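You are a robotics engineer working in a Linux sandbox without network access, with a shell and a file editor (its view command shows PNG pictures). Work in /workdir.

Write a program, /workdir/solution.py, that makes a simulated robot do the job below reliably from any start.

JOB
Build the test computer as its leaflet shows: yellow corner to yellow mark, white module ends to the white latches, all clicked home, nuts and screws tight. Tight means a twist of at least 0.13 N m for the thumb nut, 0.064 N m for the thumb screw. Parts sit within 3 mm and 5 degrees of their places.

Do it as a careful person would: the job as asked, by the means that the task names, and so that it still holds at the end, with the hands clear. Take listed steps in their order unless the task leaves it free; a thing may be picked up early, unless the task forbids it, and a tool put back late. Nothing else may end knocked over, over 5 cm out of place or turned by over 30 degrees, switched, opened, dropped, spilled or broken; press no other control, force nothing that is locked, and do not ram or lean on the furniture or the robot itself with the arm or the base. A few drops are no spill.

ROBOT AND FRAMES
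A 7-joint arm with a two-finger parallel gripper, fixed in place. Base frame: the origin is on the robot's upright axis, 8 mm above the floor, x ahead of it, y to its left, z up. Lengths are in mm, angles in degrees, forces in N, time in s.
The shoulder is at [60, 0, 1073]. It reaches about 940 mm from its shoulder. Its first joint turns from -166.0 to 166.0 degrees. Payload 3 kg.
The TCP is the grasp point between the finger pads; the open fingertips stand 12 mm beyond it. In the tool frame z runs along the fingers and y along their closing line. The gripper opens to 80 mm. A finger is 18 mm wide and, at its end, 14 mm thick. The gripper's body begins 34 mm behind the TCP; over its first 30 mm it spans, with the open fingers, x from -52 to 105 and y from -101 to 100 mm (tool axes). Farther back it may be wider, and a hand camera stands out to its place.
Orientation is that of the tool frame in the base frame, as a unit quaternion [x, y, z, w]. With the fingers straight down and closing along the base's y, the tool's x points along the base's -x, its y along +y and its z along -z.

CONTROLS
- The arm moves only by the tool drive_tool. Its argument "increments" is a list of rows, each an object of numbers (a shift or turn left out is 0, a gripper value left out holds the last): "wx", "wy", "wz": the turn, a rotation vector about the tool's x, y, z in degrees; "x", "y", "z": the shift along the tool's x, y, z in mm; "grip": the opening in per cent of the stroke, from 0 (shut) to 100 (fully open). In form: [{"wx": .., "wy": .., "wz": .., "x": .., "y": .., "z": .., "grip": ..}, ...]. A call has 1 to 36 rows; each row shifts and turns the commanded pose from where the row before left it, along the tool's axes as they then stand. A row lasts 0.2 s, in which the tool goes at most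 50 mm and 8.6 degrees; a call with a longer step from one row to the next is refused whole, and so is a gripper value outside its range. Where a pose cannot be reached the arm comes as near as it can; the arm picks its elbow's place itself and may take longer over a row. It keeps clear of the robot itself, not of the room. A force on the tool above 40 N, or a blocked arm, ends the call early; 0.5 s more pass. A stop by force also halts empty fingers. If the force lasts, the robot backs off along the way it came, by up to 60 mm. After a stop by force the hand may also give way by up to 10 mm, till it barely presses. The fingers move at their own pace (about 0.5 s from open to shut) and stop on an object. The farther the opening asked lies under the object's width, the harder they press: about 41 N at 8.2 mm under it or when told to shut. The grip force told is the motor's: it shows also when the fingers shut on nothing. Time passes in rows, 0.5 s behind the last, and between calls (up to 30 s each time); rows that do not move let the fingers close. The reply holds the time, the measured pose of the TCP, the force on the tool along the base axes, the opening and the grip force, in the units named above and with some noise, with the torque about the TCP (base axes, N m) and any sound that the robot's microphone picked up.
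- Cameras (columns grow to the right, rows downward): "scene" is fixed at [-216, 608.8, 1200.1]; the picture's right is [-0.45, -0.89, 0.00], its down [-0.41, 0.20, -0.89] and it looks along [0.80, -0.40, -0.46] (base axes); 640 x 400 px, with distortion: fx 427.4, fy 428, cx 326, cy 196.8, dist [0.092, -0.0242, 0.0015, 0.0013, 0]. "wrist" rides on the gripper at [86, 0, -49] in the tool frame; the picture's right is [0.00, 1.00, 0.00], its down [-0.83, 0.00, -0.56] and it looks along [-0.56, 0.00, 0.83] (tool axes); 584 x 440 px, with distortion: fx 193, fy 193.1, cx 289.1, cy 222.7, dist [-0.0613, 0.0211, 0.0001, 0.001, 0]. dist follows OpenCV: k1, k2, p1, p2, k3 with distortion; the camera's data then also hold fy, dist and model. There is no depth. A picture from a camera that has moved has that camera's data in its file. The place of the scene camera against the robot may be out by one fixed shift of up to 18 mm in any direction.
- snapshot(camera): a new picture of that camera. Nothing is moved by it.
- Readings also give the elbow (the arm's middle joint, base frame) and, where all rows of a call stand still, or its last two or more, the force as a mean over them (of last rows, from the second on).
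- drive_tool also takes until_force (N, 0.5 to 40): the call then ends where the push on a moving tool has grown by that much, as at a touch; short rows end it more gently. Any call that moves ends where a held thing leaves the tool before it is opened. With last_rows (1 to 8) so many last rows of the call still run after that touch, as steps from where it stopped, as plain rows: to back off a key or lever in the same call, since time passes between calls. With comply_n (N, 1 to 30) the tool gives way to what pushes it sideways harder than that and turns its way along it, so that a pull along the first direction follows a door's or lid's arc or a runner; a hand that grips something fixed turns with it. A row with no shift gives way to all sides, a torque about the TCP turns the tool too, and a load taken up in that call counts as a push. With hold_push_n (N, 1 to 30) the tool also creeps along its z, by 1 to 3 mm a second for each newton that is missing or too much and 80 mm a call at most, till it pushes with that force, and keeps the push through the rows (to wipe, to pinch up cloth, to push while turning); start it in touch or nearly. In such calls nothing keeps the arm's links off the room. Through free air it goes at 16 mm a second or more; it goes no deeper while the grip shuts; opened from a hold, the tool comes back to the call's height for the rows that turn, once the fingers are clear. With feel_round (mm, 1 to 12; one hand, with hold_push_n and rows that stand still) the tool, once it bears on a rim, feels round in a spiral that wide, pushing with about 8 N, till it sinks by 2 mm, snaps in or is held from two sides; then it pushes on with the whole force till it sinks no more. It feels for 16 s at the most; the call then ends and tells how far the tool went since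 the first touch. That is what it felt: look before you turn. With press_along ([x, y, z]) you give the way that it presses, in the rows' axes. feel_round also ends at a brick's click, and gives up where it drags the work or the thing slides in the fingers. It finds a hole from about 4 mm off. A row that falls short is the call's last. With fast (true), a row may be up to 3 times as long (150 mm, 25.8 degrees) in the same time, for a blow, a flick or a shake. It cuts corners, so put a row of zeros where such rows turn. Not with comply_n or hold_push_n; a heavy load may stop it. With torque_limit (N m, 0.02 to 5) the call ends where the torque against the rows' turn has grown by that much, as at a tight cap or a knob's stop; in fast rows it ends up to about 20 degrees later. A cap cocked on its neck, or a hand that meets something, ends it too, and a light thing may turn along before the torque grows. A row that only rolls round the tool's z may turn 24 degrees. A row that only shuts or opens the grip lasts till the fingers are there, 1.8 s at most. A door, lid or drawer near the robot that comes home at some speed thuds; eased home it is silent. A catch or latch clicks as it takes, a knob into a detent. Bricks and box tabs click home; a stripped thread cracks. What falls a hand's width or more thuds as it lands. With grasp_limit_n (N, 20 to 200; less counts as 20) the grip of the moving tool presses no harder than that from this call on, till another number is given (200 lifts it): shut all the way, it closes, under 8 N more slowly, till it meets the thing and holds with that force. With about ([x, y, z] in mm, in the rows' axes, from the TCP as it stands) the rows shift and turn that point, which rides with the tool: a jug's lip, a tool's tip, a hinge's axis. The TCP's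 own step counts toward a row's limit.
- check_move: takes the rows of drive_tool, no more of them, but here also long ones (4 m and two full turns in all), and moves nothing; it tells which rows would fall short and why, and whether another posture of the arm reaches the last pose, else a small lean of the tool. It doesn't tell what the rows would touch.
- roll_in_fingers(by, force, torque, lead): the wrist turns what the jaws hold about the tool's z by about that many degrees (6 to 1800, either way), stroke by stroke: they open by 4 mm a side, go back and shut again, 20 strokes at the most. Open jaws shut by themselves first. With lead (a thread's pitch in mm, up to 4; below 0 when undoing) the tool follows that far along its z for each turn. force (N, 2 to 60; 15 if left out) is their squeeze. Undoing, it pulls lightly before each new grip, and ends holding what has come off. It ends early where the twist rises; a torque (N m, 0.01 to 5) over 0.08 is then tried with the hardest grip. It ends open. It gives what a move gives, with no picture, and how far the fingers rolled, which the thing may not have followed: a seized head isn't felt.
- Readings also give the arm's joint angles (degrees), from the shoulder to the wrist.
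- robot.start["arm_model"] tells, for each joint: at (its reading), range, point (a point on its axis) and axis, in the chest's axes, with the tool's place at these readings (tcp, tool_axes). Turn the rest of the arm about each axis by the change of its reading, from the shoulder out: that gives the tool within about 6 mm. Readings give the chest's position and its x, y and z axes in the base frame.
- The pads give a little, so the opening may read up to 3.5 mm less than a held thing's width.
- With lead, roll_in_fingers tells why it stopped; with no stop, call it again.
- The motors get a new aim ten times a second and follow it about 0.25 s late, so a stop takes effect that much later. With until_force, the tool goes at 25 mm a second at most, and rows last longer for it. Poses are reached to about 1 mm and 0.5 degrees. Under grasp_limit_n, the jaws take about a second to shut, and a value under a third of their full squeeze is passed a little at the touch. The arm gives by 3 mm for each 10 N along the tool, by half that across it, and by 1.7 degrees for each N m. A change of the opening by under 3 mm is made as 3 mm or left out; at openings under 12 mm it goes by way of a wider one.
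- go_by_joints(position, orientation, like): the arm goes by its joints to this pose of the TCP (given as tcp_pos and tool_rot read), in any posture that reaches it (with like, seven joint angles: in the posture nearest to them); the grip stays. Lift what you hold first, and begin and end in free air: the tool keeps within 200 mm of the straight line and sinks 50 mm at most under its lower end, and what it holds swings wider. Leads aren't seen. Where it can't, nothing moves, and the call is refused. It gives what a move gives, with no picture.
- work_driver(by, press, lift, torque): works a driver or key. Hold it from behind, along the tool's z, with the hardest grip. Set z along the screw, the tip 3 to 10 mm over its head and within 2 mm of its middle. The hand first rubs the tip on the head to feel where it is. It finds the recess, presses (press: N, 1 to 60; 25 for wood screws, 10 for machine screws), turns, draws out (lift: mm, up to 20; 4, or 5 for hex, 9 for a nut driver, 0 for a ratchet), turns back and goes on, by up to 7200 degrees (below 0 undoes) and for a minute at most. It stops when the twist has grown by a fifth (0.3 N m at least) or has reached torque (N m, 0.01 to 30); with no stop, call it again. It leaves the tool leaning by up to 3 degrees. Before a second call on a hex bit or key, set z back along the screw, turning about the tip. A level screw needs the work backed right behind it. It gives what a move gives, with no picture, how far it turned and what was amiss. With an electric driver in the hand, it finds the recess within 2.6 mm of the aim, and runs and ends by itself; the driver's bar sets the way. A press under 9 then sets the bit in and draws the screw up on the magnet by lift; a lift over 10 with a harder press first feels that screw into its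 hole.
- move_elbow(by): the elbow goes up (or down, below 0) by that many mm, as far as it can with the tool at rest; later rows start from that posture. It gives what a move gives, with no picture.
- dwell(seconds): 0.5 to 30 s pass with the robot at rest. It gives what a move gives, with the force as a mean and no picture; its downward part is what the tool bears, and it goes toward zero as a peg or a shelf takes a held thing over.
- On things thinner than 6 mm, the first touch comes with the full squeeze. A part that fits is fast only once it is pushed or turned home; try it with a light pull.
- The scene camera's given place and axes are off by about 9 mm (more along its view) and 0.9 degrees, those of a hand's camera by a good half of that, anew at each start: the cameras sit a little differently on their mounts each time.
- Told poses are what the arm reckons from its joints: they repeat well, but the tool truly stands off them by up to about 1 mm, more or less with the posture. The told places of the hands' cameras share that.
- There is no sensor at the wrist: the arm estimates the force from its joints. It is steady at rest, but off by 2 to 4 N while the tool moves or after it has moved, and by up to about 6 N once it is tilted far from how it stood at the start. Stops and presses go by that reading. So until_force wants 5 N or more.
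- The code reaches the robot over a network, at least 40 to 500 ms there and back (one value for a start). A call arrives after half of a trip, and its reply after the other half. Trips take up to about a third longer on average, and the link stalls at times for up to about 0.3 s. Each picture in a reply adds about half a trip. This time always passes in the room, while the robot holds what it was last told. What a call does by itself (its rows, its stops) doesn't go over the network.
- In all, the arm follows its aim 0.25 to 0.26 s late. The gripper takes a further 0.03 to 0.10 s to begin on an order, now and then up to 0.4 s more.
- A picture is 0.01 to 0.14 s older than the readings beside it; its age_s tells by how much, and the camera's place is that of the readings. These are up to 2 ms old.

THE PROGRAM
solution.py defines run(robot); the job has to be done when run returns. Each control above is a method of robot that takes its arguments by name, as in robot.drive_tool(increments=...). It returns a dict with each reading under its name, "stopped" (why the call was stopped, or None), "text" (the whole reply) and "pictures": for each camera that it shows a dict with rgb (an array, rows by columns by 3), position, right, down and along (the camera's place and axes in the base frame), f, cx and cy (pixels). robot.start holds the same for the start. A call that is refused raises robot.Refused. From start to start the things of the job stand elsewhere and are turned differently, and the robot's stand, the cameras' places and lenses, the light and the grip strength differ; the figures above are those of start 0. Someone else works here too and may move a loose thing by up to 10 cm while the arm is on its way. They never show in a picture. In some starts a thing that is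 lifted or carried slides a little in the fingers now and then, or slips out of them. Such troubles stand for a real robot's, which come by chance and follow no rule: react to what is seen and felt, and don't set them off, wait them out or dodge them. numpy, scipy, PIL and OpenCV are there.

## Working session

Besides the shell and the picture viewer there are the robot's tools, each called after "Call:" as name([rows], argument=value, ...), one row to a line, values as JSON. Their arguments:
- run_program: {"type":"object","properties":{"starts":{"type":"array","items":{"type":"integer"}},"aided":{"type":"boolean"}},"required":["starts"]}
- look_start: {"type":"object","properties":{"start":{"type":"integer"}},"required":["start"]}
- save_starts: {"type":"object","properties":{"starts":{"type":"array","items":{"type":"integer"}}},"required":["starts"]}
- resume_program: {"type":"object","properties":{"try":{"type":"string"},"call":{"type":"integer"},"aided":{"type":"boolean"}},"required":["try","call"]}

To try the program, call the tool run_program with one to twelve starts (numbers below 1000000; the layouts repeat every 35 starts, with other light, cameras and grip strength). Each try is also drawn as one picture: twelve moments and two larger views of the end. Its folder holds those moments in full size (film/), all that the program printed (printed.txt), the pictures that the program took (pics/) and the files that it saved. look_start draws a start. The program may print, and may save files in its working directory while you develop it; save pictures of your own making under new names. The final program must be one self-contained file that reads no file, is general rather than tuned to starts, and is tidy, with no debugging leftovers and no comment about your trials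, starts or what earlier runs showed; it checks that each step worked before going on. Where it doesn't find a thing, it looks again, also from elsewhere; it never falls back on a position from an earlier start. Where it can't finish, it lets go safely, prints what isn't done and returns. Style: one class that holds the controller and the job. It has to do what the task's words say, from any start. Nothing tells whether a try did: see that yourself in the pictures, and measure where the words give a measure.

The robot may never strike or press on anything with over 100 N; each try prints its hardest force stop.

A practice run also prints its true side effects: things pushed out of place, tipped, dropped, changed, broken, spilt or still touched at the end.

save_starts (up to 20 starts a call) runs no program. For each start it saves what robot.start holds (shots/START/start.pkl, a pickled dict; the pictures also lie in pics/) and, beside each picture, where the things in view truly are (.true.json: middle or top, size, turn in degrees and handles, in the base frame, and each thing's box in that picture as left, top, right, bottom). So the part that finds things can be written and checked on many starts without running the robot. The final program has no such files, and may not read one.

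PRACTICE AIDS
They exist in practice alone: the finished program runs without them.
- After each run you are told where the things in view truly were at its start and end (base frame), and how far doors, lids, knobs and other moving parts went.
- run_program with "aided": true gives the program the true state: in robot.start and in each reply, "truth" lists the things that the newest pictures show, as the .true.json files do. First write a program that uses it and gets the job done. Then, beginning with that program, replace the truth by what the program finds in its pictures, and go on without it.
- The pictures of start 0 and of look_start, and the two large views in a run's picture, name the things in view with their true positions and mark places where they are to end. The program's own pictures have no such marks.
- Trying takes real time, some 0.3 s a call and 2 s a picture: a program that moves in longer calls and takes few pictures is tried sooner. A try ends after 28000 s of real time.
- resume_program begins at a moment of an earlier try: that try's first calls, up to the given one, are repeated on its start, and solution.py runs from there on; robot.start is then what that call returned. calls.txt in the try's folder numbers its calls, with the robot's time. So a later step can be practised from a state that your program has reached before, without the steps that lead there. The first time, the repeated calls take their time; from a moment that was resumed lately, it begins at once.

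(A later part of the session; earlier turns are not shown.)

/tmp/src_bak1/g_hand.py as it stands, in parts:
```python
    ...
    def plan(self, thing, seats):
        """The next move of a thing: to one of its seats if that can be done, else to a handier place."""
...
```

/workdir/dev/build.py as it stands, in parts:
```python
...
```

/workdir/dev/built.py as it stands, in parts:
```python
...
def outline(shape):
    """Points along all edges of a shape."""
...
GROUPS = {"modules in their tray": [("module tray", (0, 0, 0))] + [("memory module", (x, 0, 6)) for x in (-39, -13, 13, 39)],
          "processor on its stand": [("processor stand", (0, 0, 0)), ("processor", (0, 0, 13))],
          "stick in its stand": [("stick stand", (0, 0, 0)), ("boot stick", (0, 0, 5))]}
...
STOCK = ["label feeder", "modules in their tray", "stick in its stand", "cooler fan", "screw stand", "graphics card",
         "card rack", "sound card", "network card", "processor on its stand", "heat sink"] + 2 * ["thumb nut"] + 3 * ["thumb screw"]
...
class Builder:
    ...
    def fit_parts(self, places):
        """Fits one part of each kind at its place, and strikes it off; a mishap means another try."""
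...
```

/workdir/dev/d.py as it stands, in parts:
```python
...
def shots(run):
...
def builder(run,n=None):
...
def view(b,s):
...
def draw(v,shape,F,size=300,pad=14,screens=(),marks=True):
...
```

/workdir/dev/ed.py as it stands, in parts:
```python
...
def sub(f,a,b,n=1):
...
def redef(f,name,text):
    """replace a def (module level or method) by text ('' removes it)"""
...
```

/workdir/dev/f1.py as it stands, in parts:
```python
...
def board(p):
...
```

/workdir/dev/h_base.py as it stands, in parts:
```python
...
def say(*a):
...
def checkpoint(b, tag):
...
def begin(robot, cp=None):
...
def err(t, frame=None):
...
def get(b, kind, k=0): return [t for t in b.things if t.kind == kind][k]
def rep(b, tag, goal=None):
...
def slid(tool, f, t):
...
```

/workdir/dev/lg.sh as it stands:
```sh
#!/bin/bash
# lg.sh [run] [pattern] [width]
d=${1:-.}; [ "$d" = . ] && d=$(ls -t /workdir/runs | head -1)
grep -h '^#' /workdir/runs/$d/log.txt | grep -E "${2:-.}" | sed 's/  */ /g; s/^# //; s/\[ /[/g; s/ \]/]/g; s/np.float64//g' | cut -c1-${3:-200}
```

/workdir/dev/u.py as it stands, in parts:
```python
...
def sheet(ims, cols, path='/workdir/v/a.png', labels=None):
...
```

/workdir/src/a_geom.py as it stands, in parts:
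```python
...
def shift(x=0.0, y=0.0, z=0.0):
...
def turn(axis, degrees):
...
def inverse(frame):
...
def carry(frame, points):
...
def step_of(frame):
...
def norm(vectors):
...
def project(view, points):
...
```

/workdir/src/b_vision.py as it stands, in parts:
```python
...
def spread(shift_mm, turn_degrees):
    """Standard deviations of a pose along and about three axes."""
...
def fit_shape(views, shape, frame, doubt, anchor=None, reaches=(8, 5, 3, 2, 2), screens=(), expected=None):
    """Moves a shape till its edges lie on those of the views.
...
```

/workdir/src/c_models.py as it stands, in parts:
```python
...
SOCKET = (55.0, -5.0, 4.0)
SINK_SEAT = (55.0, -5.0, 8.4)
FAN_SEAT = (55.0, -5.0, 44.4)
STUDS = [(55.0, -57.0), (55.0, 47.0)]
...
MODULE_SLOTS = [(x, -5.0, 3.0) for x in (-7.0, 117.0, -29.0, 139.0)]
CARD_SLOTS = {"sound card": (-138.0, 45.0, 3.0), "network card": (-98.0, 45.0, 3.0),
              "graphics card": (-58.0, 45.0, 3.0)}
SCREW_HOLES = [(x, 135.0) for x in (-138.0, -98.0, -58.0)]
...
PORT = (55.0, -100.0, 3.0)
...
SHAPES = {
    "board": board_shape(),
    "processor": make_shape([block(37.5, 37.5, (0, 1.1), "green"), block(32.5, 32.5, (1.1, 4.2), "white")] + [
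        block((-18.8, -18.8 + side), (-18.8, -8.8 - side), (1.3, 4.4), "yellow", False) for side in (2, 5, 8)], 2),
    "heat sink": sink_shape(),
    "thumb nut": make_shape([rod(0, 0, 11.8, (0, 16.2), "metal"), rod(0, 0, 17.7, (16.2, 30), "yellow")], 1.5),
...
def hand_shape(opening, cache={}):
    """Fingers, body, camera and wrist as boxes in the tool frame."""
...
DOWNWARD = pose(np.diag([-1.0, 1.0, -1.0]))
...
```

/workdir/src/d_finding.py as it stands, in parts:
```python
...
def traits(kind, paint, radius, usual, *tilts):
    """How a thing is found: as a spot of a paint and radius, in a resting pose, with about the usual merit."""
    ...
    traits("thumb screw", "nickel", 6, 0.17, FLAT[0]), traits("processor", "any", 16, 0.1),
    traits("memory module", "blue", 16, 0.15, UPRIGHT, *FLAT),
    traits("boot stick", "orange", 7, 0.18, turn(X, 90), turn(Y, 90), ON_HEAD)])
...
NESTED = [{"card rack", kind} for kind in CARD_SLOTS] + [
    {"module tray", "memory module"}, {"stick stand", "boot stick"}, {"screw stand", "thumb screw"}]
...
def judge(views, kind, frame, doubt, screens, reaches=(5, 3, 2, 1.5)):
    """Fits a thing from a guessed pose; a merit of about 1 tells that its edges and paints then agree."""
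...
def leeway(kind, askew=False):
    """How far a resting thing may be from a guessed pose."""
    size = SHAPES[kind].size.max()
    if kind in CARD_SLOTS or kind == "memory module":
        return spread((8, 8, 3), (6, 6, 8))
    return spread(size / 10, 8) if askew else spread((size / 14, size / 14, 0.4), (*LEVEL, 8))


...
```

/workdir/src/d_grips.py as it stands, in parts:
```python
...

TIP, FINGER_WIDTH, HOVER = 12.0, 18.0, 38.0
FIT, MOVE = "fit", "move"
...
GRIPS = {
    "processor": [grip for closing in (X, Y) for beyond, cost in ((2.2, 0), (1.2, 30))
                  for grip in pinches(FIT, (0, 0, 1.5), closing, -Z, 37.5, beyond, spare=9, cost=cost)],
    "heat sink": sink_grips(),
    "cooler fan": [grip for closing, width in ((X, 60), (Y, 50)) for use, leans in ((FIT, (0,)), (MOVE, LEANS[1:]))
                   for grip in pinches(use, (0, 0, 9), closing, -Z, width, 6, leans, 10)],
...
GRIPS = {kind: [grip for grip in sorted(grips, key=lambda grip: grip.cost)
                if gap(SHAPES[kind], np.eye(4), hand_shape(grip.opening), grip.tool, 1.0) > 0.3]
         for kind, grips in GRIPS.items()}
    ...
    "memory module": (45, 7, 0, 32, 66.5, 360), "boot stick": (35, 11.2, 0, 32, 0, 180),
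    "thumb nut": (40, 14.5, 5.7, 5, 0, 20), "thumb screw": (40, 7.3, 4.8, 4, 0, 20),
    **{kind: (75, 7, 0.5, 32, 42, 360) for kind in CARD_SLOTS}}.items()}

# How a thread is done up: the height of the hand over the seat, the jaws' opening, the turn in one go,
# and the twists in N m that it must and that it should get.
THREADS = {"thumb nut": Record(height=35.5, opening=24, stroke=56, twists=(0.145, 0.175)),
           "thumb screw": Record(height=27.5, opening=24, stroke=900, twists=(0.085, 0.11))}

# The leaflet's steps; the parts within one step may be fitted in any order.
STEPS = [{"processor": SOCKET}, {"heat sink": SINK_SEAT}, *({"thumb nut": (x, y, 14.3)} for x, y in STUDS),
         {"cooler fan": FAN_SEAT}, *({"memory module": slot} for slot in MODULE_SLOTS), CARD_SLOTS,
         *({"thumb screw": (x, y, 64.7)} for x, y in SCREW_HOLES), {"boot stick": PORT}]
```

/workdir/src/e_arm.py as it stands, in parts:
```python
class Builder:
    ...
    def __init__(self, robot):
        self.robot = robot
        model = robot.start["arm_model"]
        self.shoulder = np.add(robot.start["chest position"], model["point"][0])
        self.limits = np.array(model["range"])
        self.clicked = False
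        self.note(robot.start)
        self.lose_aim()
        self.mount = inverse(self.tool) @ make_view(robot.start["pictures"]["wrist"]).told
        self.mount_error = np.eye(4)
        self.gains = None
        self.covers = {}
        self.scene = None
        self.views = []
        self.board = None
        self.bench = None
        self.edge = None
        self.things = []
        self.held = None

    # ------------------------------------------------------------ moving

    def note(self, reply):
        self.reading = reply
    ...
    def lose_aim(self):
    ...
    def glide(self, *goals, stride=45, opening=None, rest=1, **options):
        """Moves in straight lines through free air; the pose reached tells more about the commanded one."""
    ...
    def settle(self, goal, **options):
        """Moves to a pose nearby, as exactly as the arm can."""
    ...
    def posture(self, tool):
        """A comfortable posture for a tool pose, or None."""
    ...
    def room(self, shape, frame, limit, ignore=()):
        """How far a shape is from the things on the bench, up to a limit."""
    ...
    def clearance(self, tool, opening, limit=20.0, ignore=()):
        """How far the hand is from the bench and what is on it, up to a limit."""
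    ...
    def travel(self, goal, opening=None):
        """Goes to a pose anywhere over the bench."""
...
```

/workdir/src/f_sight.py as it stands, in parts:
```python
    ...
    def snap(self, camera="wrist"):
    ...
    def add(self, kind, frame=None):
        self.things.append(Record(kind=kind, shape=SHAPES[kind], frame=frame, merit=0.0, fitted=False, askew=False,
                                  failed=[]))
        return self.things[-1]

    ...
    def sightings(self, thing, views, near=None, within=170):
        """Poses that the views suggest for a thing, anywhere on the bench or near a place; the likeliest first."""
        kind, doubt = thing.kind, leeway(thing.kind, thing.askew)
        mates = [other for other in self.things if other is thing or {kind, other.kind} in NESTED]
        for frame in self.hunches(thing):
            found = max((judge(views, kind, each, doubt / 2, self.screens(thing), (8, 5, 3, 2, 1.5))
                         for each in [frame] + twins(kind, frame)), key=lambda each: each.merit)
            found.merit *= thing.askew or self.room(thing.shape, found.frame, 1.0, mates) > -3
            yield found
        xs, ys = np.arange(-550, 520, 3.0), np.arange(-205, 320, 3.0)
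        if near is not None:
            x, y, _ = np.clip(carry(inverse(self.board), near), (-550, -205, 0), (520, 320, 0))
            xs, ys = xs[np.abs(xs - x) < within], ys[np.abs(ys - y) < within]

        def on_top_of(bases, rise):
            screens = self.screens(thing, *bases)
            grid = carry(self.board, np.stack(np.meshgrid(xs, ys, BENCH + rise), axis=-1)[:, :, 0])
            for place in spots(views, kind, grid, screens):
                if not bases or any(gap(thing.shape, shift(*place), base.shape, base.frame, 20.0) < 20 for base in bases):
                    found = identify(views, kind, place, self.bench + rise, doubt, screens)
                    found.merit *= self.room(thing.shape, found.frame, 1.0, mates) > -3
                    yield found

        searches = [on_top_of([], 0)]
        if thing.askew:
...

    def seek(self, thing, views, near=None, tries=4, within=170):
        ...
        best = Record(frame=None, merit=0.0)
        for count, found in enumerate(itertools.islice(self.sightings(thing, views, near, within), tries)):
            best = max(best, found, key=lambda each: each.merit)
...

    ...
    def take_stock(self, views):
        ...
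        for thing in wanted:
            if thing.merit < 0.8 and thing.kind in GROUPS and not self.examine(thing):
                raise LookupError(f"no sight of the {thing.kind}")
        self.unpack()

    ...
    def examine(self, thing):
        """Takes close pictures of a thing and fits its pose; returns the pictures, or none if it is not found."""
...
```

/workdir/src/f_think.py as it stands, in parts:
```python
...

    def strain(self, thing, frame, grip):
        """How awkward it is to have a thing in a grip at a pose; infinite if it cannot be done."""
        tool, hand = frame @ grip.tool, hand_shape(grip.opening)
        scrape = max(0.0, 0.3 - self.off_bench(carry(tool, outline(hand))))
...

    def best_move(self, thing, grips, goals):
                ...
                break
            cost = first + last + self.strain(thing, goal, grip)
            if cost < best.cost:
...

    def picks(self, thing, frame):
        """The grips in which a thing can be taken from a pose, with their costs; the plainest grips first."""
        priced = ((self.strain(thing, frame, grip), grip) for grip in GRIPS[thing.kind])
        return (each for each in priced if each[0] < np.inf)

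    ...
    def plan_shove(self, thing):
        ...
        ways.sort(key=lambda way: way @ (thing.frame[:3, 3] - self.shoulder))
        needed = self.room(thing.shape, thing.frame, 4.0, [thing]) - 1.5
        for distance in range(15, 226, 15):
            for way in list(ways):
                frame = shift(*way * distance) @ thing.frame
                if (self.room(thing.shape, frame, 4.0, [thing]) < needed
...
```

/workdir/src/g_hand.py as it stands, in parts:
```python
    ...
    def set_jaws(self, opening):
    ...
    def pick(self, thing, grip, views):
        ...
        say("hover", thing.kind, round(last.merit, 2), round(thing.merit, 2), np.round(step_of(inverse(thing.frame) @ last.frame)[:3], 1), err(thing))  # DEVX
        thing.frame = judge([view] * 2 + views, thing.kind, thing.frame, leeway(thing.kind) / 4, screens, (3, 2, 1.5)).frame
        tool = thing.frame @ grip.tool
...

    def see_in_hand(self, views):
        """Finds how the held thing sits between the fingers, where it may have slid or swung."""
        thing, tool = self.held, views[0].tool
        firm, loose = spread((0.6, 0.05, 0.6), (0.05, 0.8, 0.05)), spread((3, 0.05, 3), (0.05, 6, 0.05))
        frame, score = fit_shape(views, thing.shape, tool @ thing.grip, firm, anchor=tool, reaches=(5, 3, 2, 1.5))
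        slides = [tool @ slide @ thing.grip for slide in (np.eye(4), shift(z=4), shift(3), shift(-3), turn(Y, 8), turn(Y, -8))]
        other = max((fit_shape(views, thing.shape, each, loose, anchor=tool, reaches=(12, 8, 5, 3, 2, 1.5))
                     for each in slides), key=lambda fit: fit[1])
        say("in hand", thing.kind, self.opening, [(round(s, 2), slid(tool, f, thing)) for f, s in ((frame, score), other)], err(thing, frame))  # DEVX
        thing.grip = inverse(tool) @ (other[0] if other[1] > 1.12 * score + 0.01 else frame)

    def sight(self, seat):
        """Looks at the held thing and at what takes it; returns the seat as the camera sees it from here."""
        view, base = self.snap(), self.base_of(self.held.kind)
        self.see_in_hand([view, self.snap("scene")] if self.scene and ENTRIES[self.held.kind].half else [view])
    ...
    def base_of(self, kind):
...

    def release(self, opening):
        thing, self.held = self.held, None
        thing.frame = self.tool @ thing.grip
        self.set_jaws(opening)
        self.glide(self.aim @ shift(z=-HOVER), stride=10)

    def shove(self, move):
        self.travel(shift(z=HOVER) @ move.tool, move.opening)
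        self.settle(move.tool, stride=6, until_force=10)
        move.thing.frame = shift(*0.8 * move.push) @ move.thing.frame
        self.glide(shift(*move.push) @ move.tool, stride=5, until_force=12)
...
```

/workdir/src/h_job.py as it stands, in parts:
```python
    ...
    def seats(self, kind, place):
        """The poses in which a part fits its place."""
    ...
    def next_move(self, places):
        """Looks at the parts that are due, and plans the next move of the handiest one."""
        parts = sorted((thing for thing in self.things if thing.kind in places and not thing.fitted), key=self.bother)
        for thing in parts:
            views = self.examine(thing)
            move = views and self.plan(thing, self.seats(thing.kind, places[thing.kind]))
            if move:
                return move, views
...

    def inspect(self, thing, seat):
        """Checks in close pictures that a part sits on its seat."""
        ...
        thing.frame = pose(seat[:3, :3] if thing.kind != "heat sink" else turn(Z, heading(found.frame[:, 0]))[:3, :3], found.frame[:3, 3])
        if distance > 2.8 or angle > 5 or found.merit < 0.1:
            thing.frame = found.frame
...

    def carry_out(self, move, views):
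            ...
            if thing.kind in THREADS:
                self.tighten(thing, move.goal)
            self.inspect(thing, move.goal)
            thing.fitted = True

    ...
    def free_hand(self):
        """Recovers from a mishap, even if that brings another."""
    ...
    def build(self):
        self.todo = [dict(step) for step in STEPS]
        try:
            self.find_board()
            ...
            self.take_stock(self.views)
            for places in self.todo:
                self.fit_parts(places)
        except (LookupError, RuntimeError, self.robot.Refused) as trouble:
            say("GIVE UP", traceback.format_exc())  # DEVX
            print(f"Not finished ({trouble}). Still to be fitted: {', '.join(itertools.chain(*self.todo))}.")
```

```bash
cd /workdir; sed -n 232,237p runs/028_start8/calls.txt | cut -c1-150; cat > dev/e1.py <<'EOF'
from ed import *
sub('g_hand.py','''        thing.frame = judge([view] * 2''','''        if last.merit < 0.45:
            raise RuntimeError(f"the {thing.kind} is not where it was")
        thing.frame = judge([view] * 2''')
sub('f_think.py','''    def strain(self, thing, frame, grip):
        """How awkward it is to have a thing in a grip at a pose; infinite if it cannot be done."""
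        tool, hand = frame @ grip.tool, hand_shape(grip.opening)''','''    def strain(self, thing, frame, grip, opening):
        """How awkward it is to have a thing in a grip at a pose; infinite if it cannot be done."""
        tool, hand = frame @ grip.tool, hand_shape(opening)''')
sub('f_think.py','self.strain(thing, goal, grip)','self.strain(thing, goal, grip, grip.width + SLACK)')
sub('f_think.py','self.strain(thing, frame, grip), grip)','self.strain(thing, frame, grip, grip.opening), grip)')
sub('d_grips.py','TIP, FINGER_WIDTH, HOVER = 12.0, 18.0, 38.0','TIP, FINGER_WIDTH, HOVER, SLACK = 12.0, 18.0, 38.0, 3.4')
redef('g_hand.py','release','''
    def release(self, opening):
        """Lets go, opening the jaws no wider than there is room for, and draws back."""
        if self.clearance(self.aim, opening, 2.0) < min(1.5, self.clearance(self.aim, self.opening, 2.0) - 0.5):
            opening = self.opening + SLACK + 0.6
        thing, self.held = self.held, None
        thing.frame = self.tool @ thing.grip
        self.set_jaws(opening)
        self.glide(self.aim @ shift(z=-HOVER), stride=10)
''')
sub('d_finding.py','''    if kind in CARD_SLOTS or kind == "memory module":''','''    if kind in CARD_SLOTS or (kind == "memory module" and askew):''')
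sub('d_finding.py','traits("memory module", "blue", 16, 0.15,','traits("memory module", "blue", 16, 0.11,')
sub('f_sight.py','''        mates = [other for other in self.things if other is thing or {kind, other.kind} in NESTED]
''','''        mates = [other for other in self.things if other is thing or {kind, other.kind} in NESTED]
        overlap = -min(3.0, 0.3 * thing.shape.size.min())
''')
sub('f_sight.py','1.0, mates) > -3','1.0, mates) > overlap',2)
sub('f_think.py','''        needed = self.room(thing.shape, thing.frame, 4.0, [thing]) - 1.5
''','''        needed = self.room(thing.shape, thing.frame, 4.0, [thing]) - 1.5
        if carry(thing.frame, outline(thing.shape))[:, 2].min() > self.bench + 3:
            return None
''')
EOF
cd dev && python3 e1.py && cd .. && cat > dev/h_x5.py <<'EOF'
def run(robot):
    b = begin(robot, CP)
    def zs(tag):
        b.snap('scene'); say(tag, [(t['name'], t['centre'], t['tilt'], t['foot_top_z']) for t in SPY.truth if t['name'] in ('heat sink', 'thumb nut')])
    def roll(tool, n, twist, by=56):
        tot = 0
        for k in range(n):
            b.glide(tool, opening=24, rest=0)
            r = b.note(b.robot.roll_in_fingers(by=by, force=15, lead=0.8, torque=twist)); b.lose_aim(); tot += r['fingers rolled']
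            if r['stopped'] or r['strokes'] != 1: say('roll', k, tot, twist, r['stopped'], r['strokes'], r['fingers rolled'])
            if r['stopped']: break
        zs('after %d' % tot)
    tool1 = b.aim.copy(); zs('begin')
    roll(tool1, 20, 0.05); roll(tool1, 19, 0.05)
    b.glide(b.aim @ shift(z=-HOVER), stride=10)
    n1 = [t for t in b.things if t.kind == 'thumb nut' and t.askew][0]; n1.fitted = True
    n1.frame = b.board @ shift(55, -57, 15)
    def tighten(thing, seat):
        tool2 = shift(*b.board[:3, 1] * 104) @ tool1
        b.travel(tool2 @ shift(z=-HOVER), 24); b.settle(tool2, stride=6, until_force=10); checkpoint(b, 'nut2')
        zs('begin2'); roll(tool2, 25, 0.05); roll(tool2, 30, 0.05)
        for tool, tw in ((tool1, 0.05), (tool2, 0.145), (tool1, 0.145), (tool2, 0.175), (tool1, 0.175)):
            b.glide(b.aim @ shift(z=-HOVER), stride=10)
            b.travel(tool @ shift(z=-HOVER), 24); b.settle(tool, stride=6, until_force=10); roll(tool, 15, tw)
        b.glide(b.aim @ shift(z=-HOVER), stride=10)
    b.tighten = tighten
    b.fit_parts({"thumb nut": (55, 47, 14.3)})
EOF
python3 dev/build.py h_base h_x5 "CP='028_start8/cp_234'"; ls v | head -30; ls start0/pics
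```

```text
232 287.2 s check_move
233 289.8 s drive_tool
234 292.1 s drive_tool
235 292.9 s drive_tool
236 298.9 s roll_in_fingers
237 301.1 s drive_tool
2085 lines
a.png
b.png
c.png
sc0.png
sc12.png
sc18.png
sc24.png
sc30.png
sc6.png
000_scene.json
000_scene.png
000_wrist.json
000_wrist.png
```

Call:
resume_program(try="028_start8", call=234, aided=true)

```text
start 8: the program ran to its end; ended at 1422 s after 311 calls; force stops 0; side effects: none; picture: runs/029_start8/film.png
truly, at the start (base frame, mm): processor middle [505.0, 161.0, 751.0], turned -7.0 degrees; heat sink middle [819.0, 277.0, 756.0], turned -7.0 degrees; thumb nut middle [595.0, 54.0, 744.0], turned -156.0 degrees; thumb nut middle [427.0, 190.0, 744.0], turned -8.0 degrees; cooler fan middle [695.0, 153.0, 743.0], turned -17.0 degrees; long memory module middle [591.0, 276.0, 760.0], turned -31.0 degrees; long memory module middle [613.0, 263.0, 760.0], turned -31.0 degrees; long memory module middle [635.0, 249.0, 760.0], turned -31.0 degrees; long memory module middle [657.0, 236.0, 760.0], turned -31.0 degrees; graphics card middle [271.0, 678.0, 776.0], turned -30.0 degrees; network card middle [237.0, 710.0, 776.0], turned -30.0 degrees; sound card middle [196.0, 728.0, 776.0], turned -30.0 degrees; thumb screw middle [38.0, 556.0, 742.0], turned -159.0 degrees; thumb screw middle [93.0, 590.0, 742.0], turned -67.0 degrees; thumb screw middle [256.0, 537.0, 742.0], turned 179.0 degrees; boot stick middle [622.0, 99.0, 763.0], turned -34.0 degrees
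truly, at the end (base frame, mm): heat sink middle [450.0, 362.0, 786.0], turned -34.0 degrees; thumb nut middle [419.0, 319.0, 787.0], turned -166.0 degrees; thumb nut middle [478.0, 405.0, 787.0], turned 37.0 degrees; cooler fan middle [695.0, 153.0, 743.0], turned -17.0 degrees; long memory module middle [591.0, 276.0, 760.0], turned -31.0 degrees; long memory module middle [613.0, 263.0, 760.0], turned -31.0 degrees; long memory module middle [635.0, 249.0, 760.0], turned -31.0 degrees; long memory module middle [657.0, 236.0, 760.0], turned -31.0 degrees; graphics card middle [271.0, 678.0, 776.0], turned -30.0 degrees; network card middle [237.0, 710.0, 776.0], turned -30.0 degrees; sound card middle [196.0, 728.0, 776.0], turned -30.0 degrees; thumb screw middle [38.0, 556.0, 742.0], turned -159.0 degrees; thumb screw middle [93.0, 590.0, 742.0], turned -67.0 degrees; thumb screw middle [256.0, 537.0, 742.0], turned 179.0 degrees; boot stick middle [622.0, 99.0, 763.0], turned -34.0 degrees; mainboard test frame middle [411.0, 404.0, 782.0], turned -34.0 degrees
truly, parts that move: mailer right inner wall turns from 90 (shut) to 0 (open) degrees: -0 at the start, -0 to -0 on the way, -0 at the end
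```

```bash
cd /workdir; dev/lg.sh . 'roll|after|begin|INSPECT|eased|CHECK' 300
```

```text
235 t=0 begin [('heat sink', [450.0, 362.0, 786.0], 0, [765.0, 806.0]), ('thumb nut', [419.0, 319.0, 792.0], 0, [777.0, 807.0]), ('thumb nut', [427.0, 190.0, 744.0], 90, [735.0, 753.0])]
276 t=476 after 1120 [('heat sink', [450.0, 362.0, 786.0], 0, [765.0, 806.0]), ('thumb nut', [419.0, 319.0, 789.0], 0, [774.0, 804.0]), ('thumb nut', [427.0, 190.0, 744.0], 90, [735.0, 753.0])]
315 t=653 after 1064 [('heat sink', [450.0, 362.0, 786.0], 1, [765.0, 807.0]), ('thumb nut', [419.0, 319.0, 787.0], 0, [772.0, 802.0]), ('thumb nut', [427.0, 190.0, 744.0], 90, [735.0, 753.0])]
345 t=699 CHECKPOINT move done
367 t=729 CHECKPOINT over thumb nut
383 t=753 eased [2.2 -0.3 5.] ypr [-0.2 0.1 -0.1] F [-0.96, -0.05, -0.66] T [0.07, -0.07, 0.14] op 16.8 {}
388 t=764 CHECKPOINT nut2
389 t=764 begin2 [('heat sink', [450.0, 362.0, 786.0], 1, [765.0, 807.0]), ('thumb nut', [419.0, 319.0, 787.0], 0, [772.0, 802.0]), ('thumb nut', [478.0, 405.0, 792.0], 0, [777.0, 807.0])]
440 t=993 after 1400 [('heat sink', [450.0, 362.0, 786.0], 1, [765.0, 807.0]), ('thumb nut', [419.0, 319.0, 787.0], 0, [772.0, 802.0]), ('thumb nut', [478.0, 405.0, 789.0], 0, [774.0, 804.0])]
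462 t=1106 roll 10 616.0 0.05 None 2 56.0
464 t=1123 roll 11 672.0 0.05 None 2 56.0
466 t=1138 roll 12 708.0 0.05 the twist at the wrist rose to the torque asked for 2 36.0
467 t=1138 after 708 [('heat sink', [450.0, 362.0, 786.0], 0, [765.0, 806.0]), ('thumb nut', [419.0, 319.0, 787.0], 0, [772.0, 802.0]), ('thumb nut', [478.0, 405.0, 787.0], 0, [772.0, 802.0])]
473 t=1156 roll 0 1.0 0.05 the twist at the wrist rose to the torque asked for 2 1.0
474 t=1156 after 1 [('heat sink', [450.0, 362.0, 786.0], 0, [765.0, 806.0]), ('thumb nut', [419.0, 319.0, 787.0], 0, [772.0, 802.0]), ('thumb nut', [478.0, 405.0, 787.0], 0, [772.0, 802.0])]
480 t=1178 roll 0 56.0 0.145 the twist at the wrist rose to the torque asked for 2 56.0
481 t=1178 after 56 [('heat sink', [450.0, 362.0, 786.0], 0, [765.0, 806.0]), ('thumb nut', [419.0, 319.0, 787.0], 0, [772.0, 802.0]), ('thumb nut', [478.0, 405.0, 787.0], 0, [772.0, 802.0])]
489 t=1200 roll 0 44.0 0.145 the twist at the wrist rose to the torque asked for 2 44.0
490 t=1200 after 44 [('heat sink', [450.0, 362.0, 786.0], 0, [765.0, 806.0]), ('thumb nut', [419.0, 319.0, 787.0], 0, [772.0, 802.0]), ('thumb nut', [478.0, 405.0, 787.0], 0, [772.0, 802.0])]
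496 t=1222 roll 0 56.0 0.175 None 2 56.0
500 t=1246 roll 2 141.0 0.175 the twist at the wrist rose to the torque asked for 2 29.0
501 t=1246 after 141 [('heat sink', [450.0, 362.0, 786.0], 0, [765.0, 806.0]), ('thumb nut', [419.0, 319.0, 787.0], 0, [772.0, 802.0]), ('thumb nut', [478.0, 405.0, 787.0], 0, [772.0, 802.0])]
507 t=1267 roll 0 56.0 0.175 None 2 56.0
511 t=1292 roll 2 168.0 0.175 None 2 56.0
519 t=1337 roll 6 392.0 0.175 None 2 56.0
531 t=1399 roll 12 728.0 0.175 None 2 56.0
533 t=1414 roll 13 750.0 0.175 the twist at the wrist rose to the torque asked for 2 22.0
534 t=1414 after 750 [('heat sink', [450.0, 362.0, 786.0], 0, [765.0, 806.0]), ('thumb nut', [419.0, 319.0, 787.0], 0, [772.0, 802.0]), ('thumb nut', [478.0, 405.0, 787.0], 0, [772.0, 802.0])]
544 t=1421 INSPECT thumb nut 1.54 [-0.3 -0.1 -0.3] ypr [-0. 0.5 -0.1] ERR [-0.1 -0.7 -0.9] yaw 37.0 tilt 0 z [772.0, 802.0]
545 t=1422 CHECKPOINT move done
```

```bash
cd /workdir; sed -n '/^def fit_shape/,/^def search_shape/p' src/b_vision.py | head -120; cat > dev/t16.py <<'EOF'
from d import *
r='028_start8'; S={s['n']:s for s in shots(r)}; ims=[]
for n in (216,219,222,382,385,388):
    b=builder(r,n); v=view(b,S[n]); kind,g=S[216 if n<300 else 382]['held']; sh=SHAPES[kind]; tool=v.tool
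    T=min([t for t in v.truth if t['name']==kind],key=lambda t:norm(np.array(t['centre'])-tool[:3,3]))
    for name,sp in (('firm',spread((0.6,0.05,0.6),(0.05,0.8,0.05))),('firm y',spread((0.6,0.5,0.6),(0.5,0.8,0.5))),('loose',spread((3,0.05,3),(0.05,6,0.05))),('loose y',spread((3,0.5,3),(0.5,6,0.5)))):
        f,s=max((fit_shape([v],sh,tool@sl@g,sp,anchor=tool,reaches=(5,3,2,1.5) if 'firm' in name else (12,8,5,3,2,1.5)) for sl in ([np.eye(4)] if 'firm' in name else (np.eye(4), shift(z=4), shift(3), shift(-3), turn(Y, 8), turn(Y, -8)))),key=lambda x:x[1])
        st=step_of(inverse(tool)@f@inverse(g)); print(n,name,round(s,2),st[:3],np.degrees(st[3:]),'err tool',(carry(f,sh.middle)-T['centre'])@tool[:3,:3])
        if name in('firm','loose') and n in (216,222,388): ims.append(draw(v,sh,f,330))
sheet(ims,3)
EOF
export OMP_NUM_THREADS=1 OPENBLAS_NUM_THREADS=1; cd dev; python3 t16.py
```

```text
def fit_shape(views, shape, frame, doubt, anchor=None, reaches=(8, 5, 3, 2, 2), screens=(), expected=None):
    """Moves a shape till its edges lie on those of the views.

    doubt tells how far it may move from the expected pose, along and about the anchor's axes.
    Returns the pose and a score from 0 to 1.
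    """
    expected = frame if expected is None else expected
    anchor = pose(None, carry(expected, shape.middle)) if anchor is None else anchor
    local = inverse(expected) @ anchor
    score = 0.0
    for reach in reaches:
        found = [match_edges(view, visible_edges(view, shape, frame, screens), reach) for view in views]
        rows = np.vstack([edge_rows(view, frame, each) for view, each in zip(views, found)]) @ adjoint(local)
        step, score = solve_edges(found, rows, reach, doubt, step_of(inverse(anchor) @ frame @ local))
        frame = frame @ local @ nudge(step) @ inverse(local)
    return frame, score


def skin(shape, spacing):
    """Points on the outer faces of a shape, with their normals, paints and areas."""
    rows = []
    for solid in shape.solids:
        size, middle = solid.high - solid.low, (solid.high + solid.low) / 2
        counts = np.maximum(np.round(size / spacing), 1).astype(int)
        lines = [solid.low[k] + size[k] * (np.arange(counts[k]) + 0.5) / counts[k] for k in range(3)]
        for axis, side in itertools.product((2,) if solid.round else range(3), (-1, 1)):
            level = [middle[axis] + side * size[axis] / 2]
            area = np.prod(np.delete(size / counts, axis))
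            rows += [(*point, *(side * np.eye(3)[axis]), solid.paint, area)
                     for point in itertools.product(*lines[:axis], level, *lines[axis + 1:])
                     if not solid.round or norm(point[:2] - middle[:2]) < size[0] / 2]
        around = max(6, 3 * counts[0]) if solid.round else 0
        for angle in np.linspace(0, 2 * np.pi, around, endpoint=False):
            out = np.array([np.cos(angle), np.sin(angle)])
            rows += [(*(middle[:2] + out * size[0] / 2), z, *out, 0, solid.paint,
                      np.pi * size[0] * size[2] / around / counts[2]) for z in lines[2]]
    rows = np.array(rows)
    rows = rows[distance_to(shape, rows[:, :3] + 0.03 * rows[:, 3:6]) > 0.01]
    return Record(points=rows[:, :3], normals=rows[:, 3:6], paint=rows[:, 6].astype(int), area=rows[:, 7])


def distance_to(shape, points):
    """Signed distances of points, given in the shape's frame, from its surface."""
    half = (shape.high - shape.low) / 2
    off = np.abs(points[:, None] - (shape.high + shape.low) / 2)
    over = off - half
    over[:, shape.round, 0] = norm(off[:, shape.round, :2]) - half[shape.round, 0]
    over[:, shape.round, 1] = -1e3
    return (norm(np.maximum(over, 0)) + np.minimum(over.max(2), 0)).min(1)


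def outline(shape):
    """Points along all edges of a shape."""
    if not hasattr(shape, "outline"):
        points = []
        for solid in shape.solids:
            size, middle = solid.high - solid.low, (solid.high + solid.low) / 2
            lines = [np.linspace(solid.low[k], solid.high[k], int(size[k] / shape.spacing) + 2) for k in range(3)]
            if solid.round:
                points += [(*(middle[:2] + size[0] / 2 * np.array([np.cos(angle), np.sin(angle)])), z)
                           for angle in np.arange(12) * np.pi / 6 for z in (*lines[2][:-1:3], solid.high[2])]
            else:
                ends = list(zip(solid.low, solid.high))
                for axis in range(3):
                    points += itertools.product(*ends[:axis], lines[axis], *ends[axis + 1:])
        shape.outline = np.unique(np.round(points, 1), axis=0)
    return shape.outline


def gap(first, first_frame, second, second_frame, limit):
    """The distance between two shapes, or the limit if that is less."""
    reach = (norm(first.size) + norm(second.size)) / 2
    if norm(carry(first_frame, first.middle) - carry(second_frame, second.middle)) < reach + limit:
        relative = inverse(first_frame) @ second_frame
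        for shape, other, frame in ((first, second, relative), (second, first, inverse(relative))):
            points = carry(frame, outline(other))
            near = np.all(np.abs(points - shape.middle) < shape.size / 2 + limit, axis=1)
            if near.any():
                limit = min(limit, distance_to(shape, points[near]).min())
    return limit


def blobs(mask, least):
    """The middles of a mask's connected regions, the largest first."""
    _, _, stats, middles = cv2.connectedComponentsWithStats(mask.astype(np.uint8))
    areas = stats[:, cv2.CC_STAT_AREA]
    return [middles[k] for k in 1 + np.argsort(-areas[1:]) if areas[k] >= least]


def fit_mount(views, shape, frame, error, reaches):
    """Fits the camera's error on its mount together with the pose of a level shape seen from all round."""
    doubt = np.r_[spread(30, (0.03, 0.03, 5)), spread(8, 1)]
    score = 0.0
    for reach in reaches:
        found, rows = [], []
        for view in views:
            view.eye = view.told @ error
            found.append(match_edges(view, visible_edges(view, shape, frame), reach))
            own = edge_rows(view, frame, found[-1])
            rows.append(np.hstack([own, -own @ adjoint(inverse(frame) @ view.eye)]))
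        level = pose(turn(Z, heading(frame[:, 0]))[:3, :3], frame[:3, 3])
        step, score = solve_edges(found, np.vstack(rows), reach, doubt,
                                  np.r_[step_of(inverse(level) @ frame), step_of(error)])
        frame, error = frame @ nudge(step[:6]), error @ nudge(step[6:])
    for view in views:
        view.eye = view.told @ error
    return frame, error, score


DIRECTIONS = unit(np.array([way for way in itertools.product(range(-2, 3), repeat=3) if np.abs(way).max() == 2]))


def patches(shape):
    """A coarse skin, with the directions from which each of its points can be seen."""
    if not hasattr(shape, "patches"):
        sides = np.sort(shape.size)
        shape.patches = faces = skin(shape, np.sqrt(sides[2] * (sides[1] + sides[0]) / 130))
        large = faces.area > 0.08 * np.median(faces.area)
        for name, values in list(vars(faces).items()):
            setattr(faces, name, values[large])
216 firm 0.44 [-0.01  0.    0.36] [-0.    0.01  0.  ] err tool [-0.25 -0.06  0.3 ]
216 firm y 0.44 [-0.02 -0.    0.36] [-0.02  0.    0.02] err tool [-0.26 -0.06  0.3 ]
216 loose 0.52 [-1.79 -0.    1.14] [-0.    3.81  0.  ] err tool [-1.21 -0.07  0.98]
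216 loose y 0.52 [-1.82 -0.02  1.16] [-0.02  3.9   0.03] err tool [-1.22 -0.08  1.  ]
219 firm 0.44 [0.02 0.   0.18] [-0. -0.  0.] err tool [0.35 0.48 0.79]
219 firm y 0.44 [0.02 0.03 0.17] [-0.03 -0.01  0.02] err tool [0.35 0.52 0.78]
219 loose 0.5 [-1.44  0.    1.12] [-0.    2.21  0.  ] err tool [-0.63  0.48  1.67]
219 loose y 0.51 [-1.56  0.01  1.2 ] [-0.04  2.3   0.03] err tool [-0.73  0.5   1.75]
222 firm 0.42 [0.05 0.   0.17] [-0.   -0.01  0.  ] err tool [ 0.29 -0.19 -0.24]
222 firm y 0.43 [0.06 0.05 0.17] [-0.04  0.    0.03] err tool [ 0.3  -0.14 -0.24]
222 loose 0.46 [0.06 0.   0.17] [-0.   0.7  0. ] err tool [ 0.45 -0.19 -0.26]
222 loose y 0.48 [0.09 0.05 0.16] [-0.05  0.73  0.04] err tool [ 0.48 -0.13 -0.27]
382 firm 0.45 [-0.07 -0.01  0.16] [ 0.    0.01 -0.  ] err tool [-0.12 -0.11  0.51]
382 firm y 0.45 [-0.07 -0.05  0.16] [ 0.01  0.01 -0.  ] err tool [-0.12 -0.16  0.51]
382 loose 0.51 [-0.75 -0.01  0.53] [ 0.    1.26 -0.  ] err tool [-0.51 -0.11  0.85]
382 loose y 0.51 [-1.36 -0.06  0.78] [0.01 3.69 0.  ] err tool [-0.6  -0.16  1.01]
385 firm 0.35 [-0.02 -0.   -0.09] [ 0. -0. -0.] err tool [-0.35  0.15  0.52]
385 firm y 0.32 [ 0.17 -0.09  0.45] [ 0.03  0.05 -0.02] err tool [-0.15  0.07  1.06]
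385 loose 0.44 [-2.48 -0.    1.63] [ 0.   0.8 -0. ] err tool [-2.63  0.16  2.22]
385 loose y 0.49 [-1.75 -0.29  1.46] [ 0.11 -3.81 -0.04] err tool [-2.91 -0.15  2.13]
388 firm 0.36 [0.01 0.   0.08] [-0.    0.01  0.  ] err tool [-0.09 -0.26  0.72]
388 firm y 0.35 [-0.04  0.04  0.14] [-0.03 -0.    0.02] err tool [-0.13 -0.22  0.78]
388 loose 0.49 [-1.42 -0.    1.19] [0.   1.68 0.  ] err tool [-1.14 -0.26  1.78]
388 loose y 0.49 [-1.42 -0.04  1.19] [-0.01  1.68  0.02] err tool [-1.15 -0.29  1.79]
```

View /workdir/v/a.png

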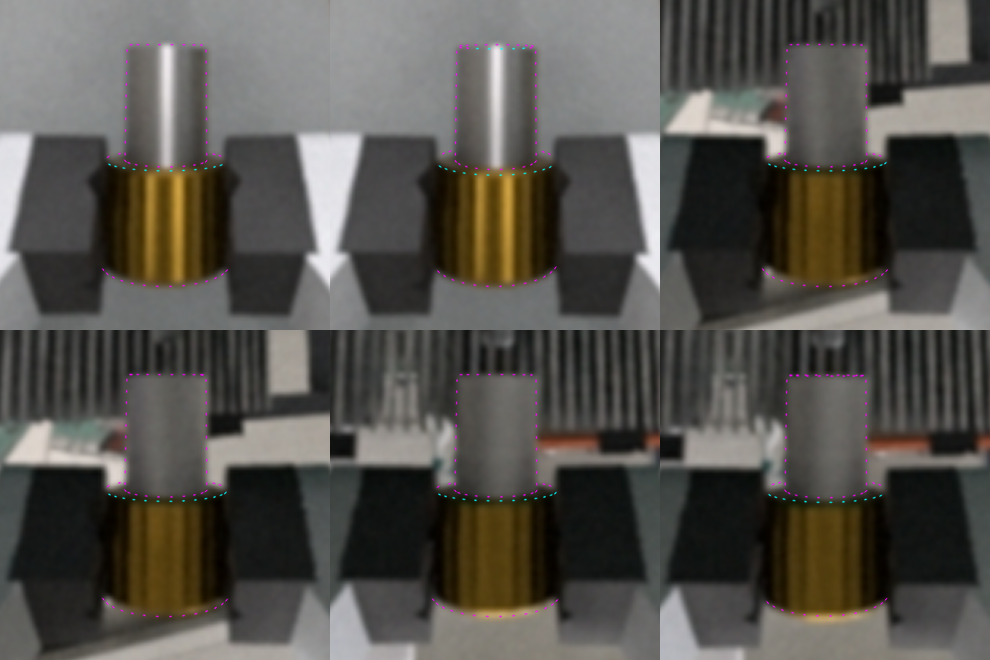

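```bash
cd /workdir; cat > dev/e2.py <<'EOF'
from ed import *
redef('g_hand.py','see_in_hand','''
    def see_in_hand(self, views):
        """Finds how the held thing sits between the fingers, where it may have slid or swung."""
        thing, tool = self.held, views[0].tool
        firm, loose = spread((0.6, 0.05, 0.6), (0.05, 0.8, 0.05)), spread((3, 0.05, 3), (0.05, 6, 0.05))
        frame, score = fit_shape(views, thing.shape, tool @ thing.grip, firm, anchor=tool, reaches=(5, 3, 2, 1.5))
        slides = [tool @ slide @ thing.grip for slide in (np.eye(4), shift(z=4), shift(3), shift(-3), turn(Y, 8), turn(Y, -8))]
        other, better = max((fit_shape(views, thing.shape, each, loose, anchor=tool, reaches=(12, 8, 5, 3, 2, 1.5))
                             for each in slides), key=lambda fit: fit[1])
        pixels = [project(views[0], carry(each, outline(thing.shape))) for each in (frame, other)]
        moved = better > 1.12 * score + 0.01 and np.median(norm(pixels[0] - pixels[1])) > 1
        say("in hand", thing.kind, self.opening, moved, [(round(s, 2), slid(tool, f, thing)) for f, s in ((frame, score), (other, better))], err(thing, other if moved else frame), "was", err(thing, tool @ thing.grip)[:22])  # DEVX
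        thing.grip = inverse(tool) @ (other if moved else frame)
''')
redef('g_hand.py','tighten','''
    def screw_down(self, thing, degrees):
        """Runs a nut or screw down between the fingers, by so many degrees or till it is tight."""
        thread = THREADS[thing.kind]
        over = self.board @ shift(*thing.place) @ shift(z=thread.height)
        tools = [over @ turn(Z, yaw + 28) @ DOWNWARD for yaw in (90, 270)]
        tool = next(each for each in tools if self.posture(each) and self.posture(each @ turn(Z, 60)))
        self.travel(tool @ shift(z=-HOVER), thread.opening)
        self.settle(tool, stride=6, until_force=10)
        checkpoint(self, "round " + thing.kind)  # DEVX

        def roll(stroke, twist):
            self.glide(tool, opening=thread.opening, rest=0)
            reply = self.note(self.robot.roll_in_fingers(by=stroke, force=15, lead=0.8, torque=twist))
            self.lose_aim()
            if reply["stopped"] or reply.get("strokes") != 1: rep(self, "rolled %s" % twist, over)  # DEVX
            return "torque asked for" in str(reply["stopped"])

        thing.tight = any(roll(thread.stroke, thread.twists[0]) for _ in range(degrees // thread.stroke))
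        if thing.tight:
            any(roll(56, thread.twists[1]) for _ in range(2))
        self.glide(self.aim @ shift(z=-HOVER), stride=10)
''')
sub('d_grips.py','"thumb nut": (40, 14.5, 5.7, 5, 0, 20)','"thumb nut": (40, 14.0, 5.0, 5, 0, 20)')
sub('d_grips.py','''# How a thread is done up: the height of the hand over the seat, the jaws' opening, the turn in one go,
# and the twists in N m that it must and that it should get.
THREADS = {"thumb nut": Record(height=35.5, opening=24, stroke=56, twists=(0.145, 0.175)),
           "thumb screw": Record(height=27.5, opening=24, stroke=900, twists=(0.085, 0.11))}

# The leaflet's steps; the parts within one step may be fitted in any order.
STEPS = [{"processor": SOCKET}, {"heat sink": SINK_SEAT}, *({"thumb nut": (x, y, 14.3)} for x, y in STUDS),
         {"cooler fan": FAN_SEAT}, *({"memory module": slot} for slot in MODULE_SLOTS), CARD_SLOTS,
         *({"thumb screw": (x, y, 64.7)} for x, y in SCREW_HOLES), {"boot stick": PORT}]''','''# How a thread is done up: the height of the hand over the seat, the jaws' opening, the turn in one go, the turn
# right after setting it on (both nuts are run down before either is tightened, so the heat sink stays level),
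# and the twists in N m that it must and that it should get.
THREADS = {"thumb nut": Record(height=34.8, opening=24, stroke=56, run=2128, twists=(0.145, 0.175)),
           "thumb screw": Record(height=27.5, opening=24, stroke=900, run=3600, twists=(0.085, 0.11))}

# The leaflet's steps, as kinds of parts and their places; within a step the kinds may come in any order.
STEPS = [[("processor", SOCKET)], [("heat sink", SINK_SEAT)], [("thumb nut", (x, y, 15.0)) for x, y in STUDS],
         [("cooler fan", FAN_SEAT)], [("memory module", slot) for slot in MODULE_SLOTS], list(CARD_SLOTS.items()),
         [("thumb screw", (x, y, 64.7)) for x, y in SCREW_HOLES], [("boot stick", PORT)]]''')
sub('f_sight.py','''                                  failed=[]))''','''                                  tight=False, place=None, failed=[]))''')
sub('h_job.py','''        for thing in parts:
            views = self.examine(thing)
            move = views and self.plan(thing, self.seats(thing.kind, places[thing.kind]))
''','''        if "cooler fan" in places:
            self.inspect(self.base_of("cooler fan"), self.base_of("cooler fan").frame, 4.5)
        for thing in parts:
            views, thing.place = self.examine(thing), places[thing.kind]
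            move = views and self.plan(thing, self.seats(thing.kind, thing.place))
''')
sub('h_job.py','def inspect(self, thing, seat):','def inspect(self, thing, seat, tolerance):')
sub('h_job.py','if distance > 2.8 or','if distance > tolerance or')
sub('h_job.py','''                self.tighten(thing, move.goal)
            self.inspect(thing, move.goal)''','''                self.screw_down(thing, THREADS[thing.kind].run)
            self.inspect(thing, move.goal, 4.5 if self.clicked else 2.8)''')
redef('h_job.py','fit_parts','''
    def fit_parts(self, step):
        """Fits the parts of a step, striking off their places; a mishap means another try."""
        for _ in range(8 + 8 * len(step)):
            move = None
            try:
                if not step:
                    return self.tighten_all()
                move, views = self.next_move(dict(reversed(step)))
                self.carry_out(move, views)
                if move.thing.fitted:
                    step.remove((move.thing.kind, move.thing.place))
            except (RuntimeError, self.robot.Refused) as mishap:
                say("MISHAP", mishap, [f.name for f in traceback.extract_tb(mishap.__traceback__)][1:])  # DEVX
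                print(f"Trying again: {mishap}")
                if move:
                    move.thing.failed.append(move.grip)
                self.free_hand()
            self.glide(self.aim); checkpoint(self, "move done")  # DEVX
        raise LookupError("too many tries")

    def tighten_all(self):
        for thing in self.things:
            if thing.kind in THREADS and thing.fitted and not thing.tight:
                self.screw_down(thing, 1800)
                if not thing.tight:
                    print(f"A {thing.kind} is as tight as the fingers get it, but its twist was not confirmed.")
                    thing.tight = True
''')
sub('h_job.py','''        self.todo = [dict(step) for step in STEPS]
''','')
sub('h_job.py','''            for places in self.todo:
                self.fit_parts(places)''','''            say("STOCK", [(t.kind[:9], round(t.merit, 1)) for t in self.things if t.kind in STOCK and t.merit < 0.9])  # DEVX
            for step in self.todo:
                self.fit_parts(step)''')
sub('h_job.py',"', '.join(itertools.chain(*self.todo))","', '.join(kind for step in self.todo for kind, _ in step)")
sub('e_arm.py','''        self.held = None

''','''        self.held = None
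        self.unloaded = np.zeros(3)
        self.todo = [list(step) for step in STEPS]

''')
sub('f_sight.py','''            if thing.merit < 0.8 and thing.kind in GROUPS and not self.examine(thing):
                raise LookupError(f"no sight of the {thing.kind}")''','''            if thing.merit < 0.8 and thing.kind not in GRIPS and not self.examine(thing) and thing.kind in GROUPS:
                raise LookupError(f"no sight of the {thing.kind}")''')
EOF
cd dev && python3 e2.py && cd .. && python3 dev/build.py h_base h_full
```

```text
2070 lines
```

```bash
cd /workdir; cat > dev/e3.py <<'EOF'
from ed import *
sub('f_sight.py','''            if thing.merit < 0.8 and thing.kind not in GRIPS and not self.examine(thing) and thing.kind in GROUPS:
                raise LookupError(f"no sight of the {thing.kind}")''','''            frame = thing.frame
            if thing.merit < (0.8 if thing.kind in GROUPS else 0.5) and thing.kind not in GRIPS and not self.examine(thing):
                if thing.kind in GROUPS:
                    raise LookupError(f"no sight of the {thing.kind}")
                thing.frame = frame''')
sub('f_sight.py','''        for count, found in enumerate(itertools.islice(self.sightings(thing, views, near, within), tries)):''','''        for count, found in enumerate(itertools.islice(self.sightings(thing, views, near, within), tries if views else 0)):''')
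EOF
cd dev && python3 e3.py && cd .. && python3 dev/build.py h_base h_full; df -h /workdir | tail -1; du -sh runs
```

```text
2073 lines
/dev/vda        252G  4.0G   78G   5% /
2.4G	runs
```

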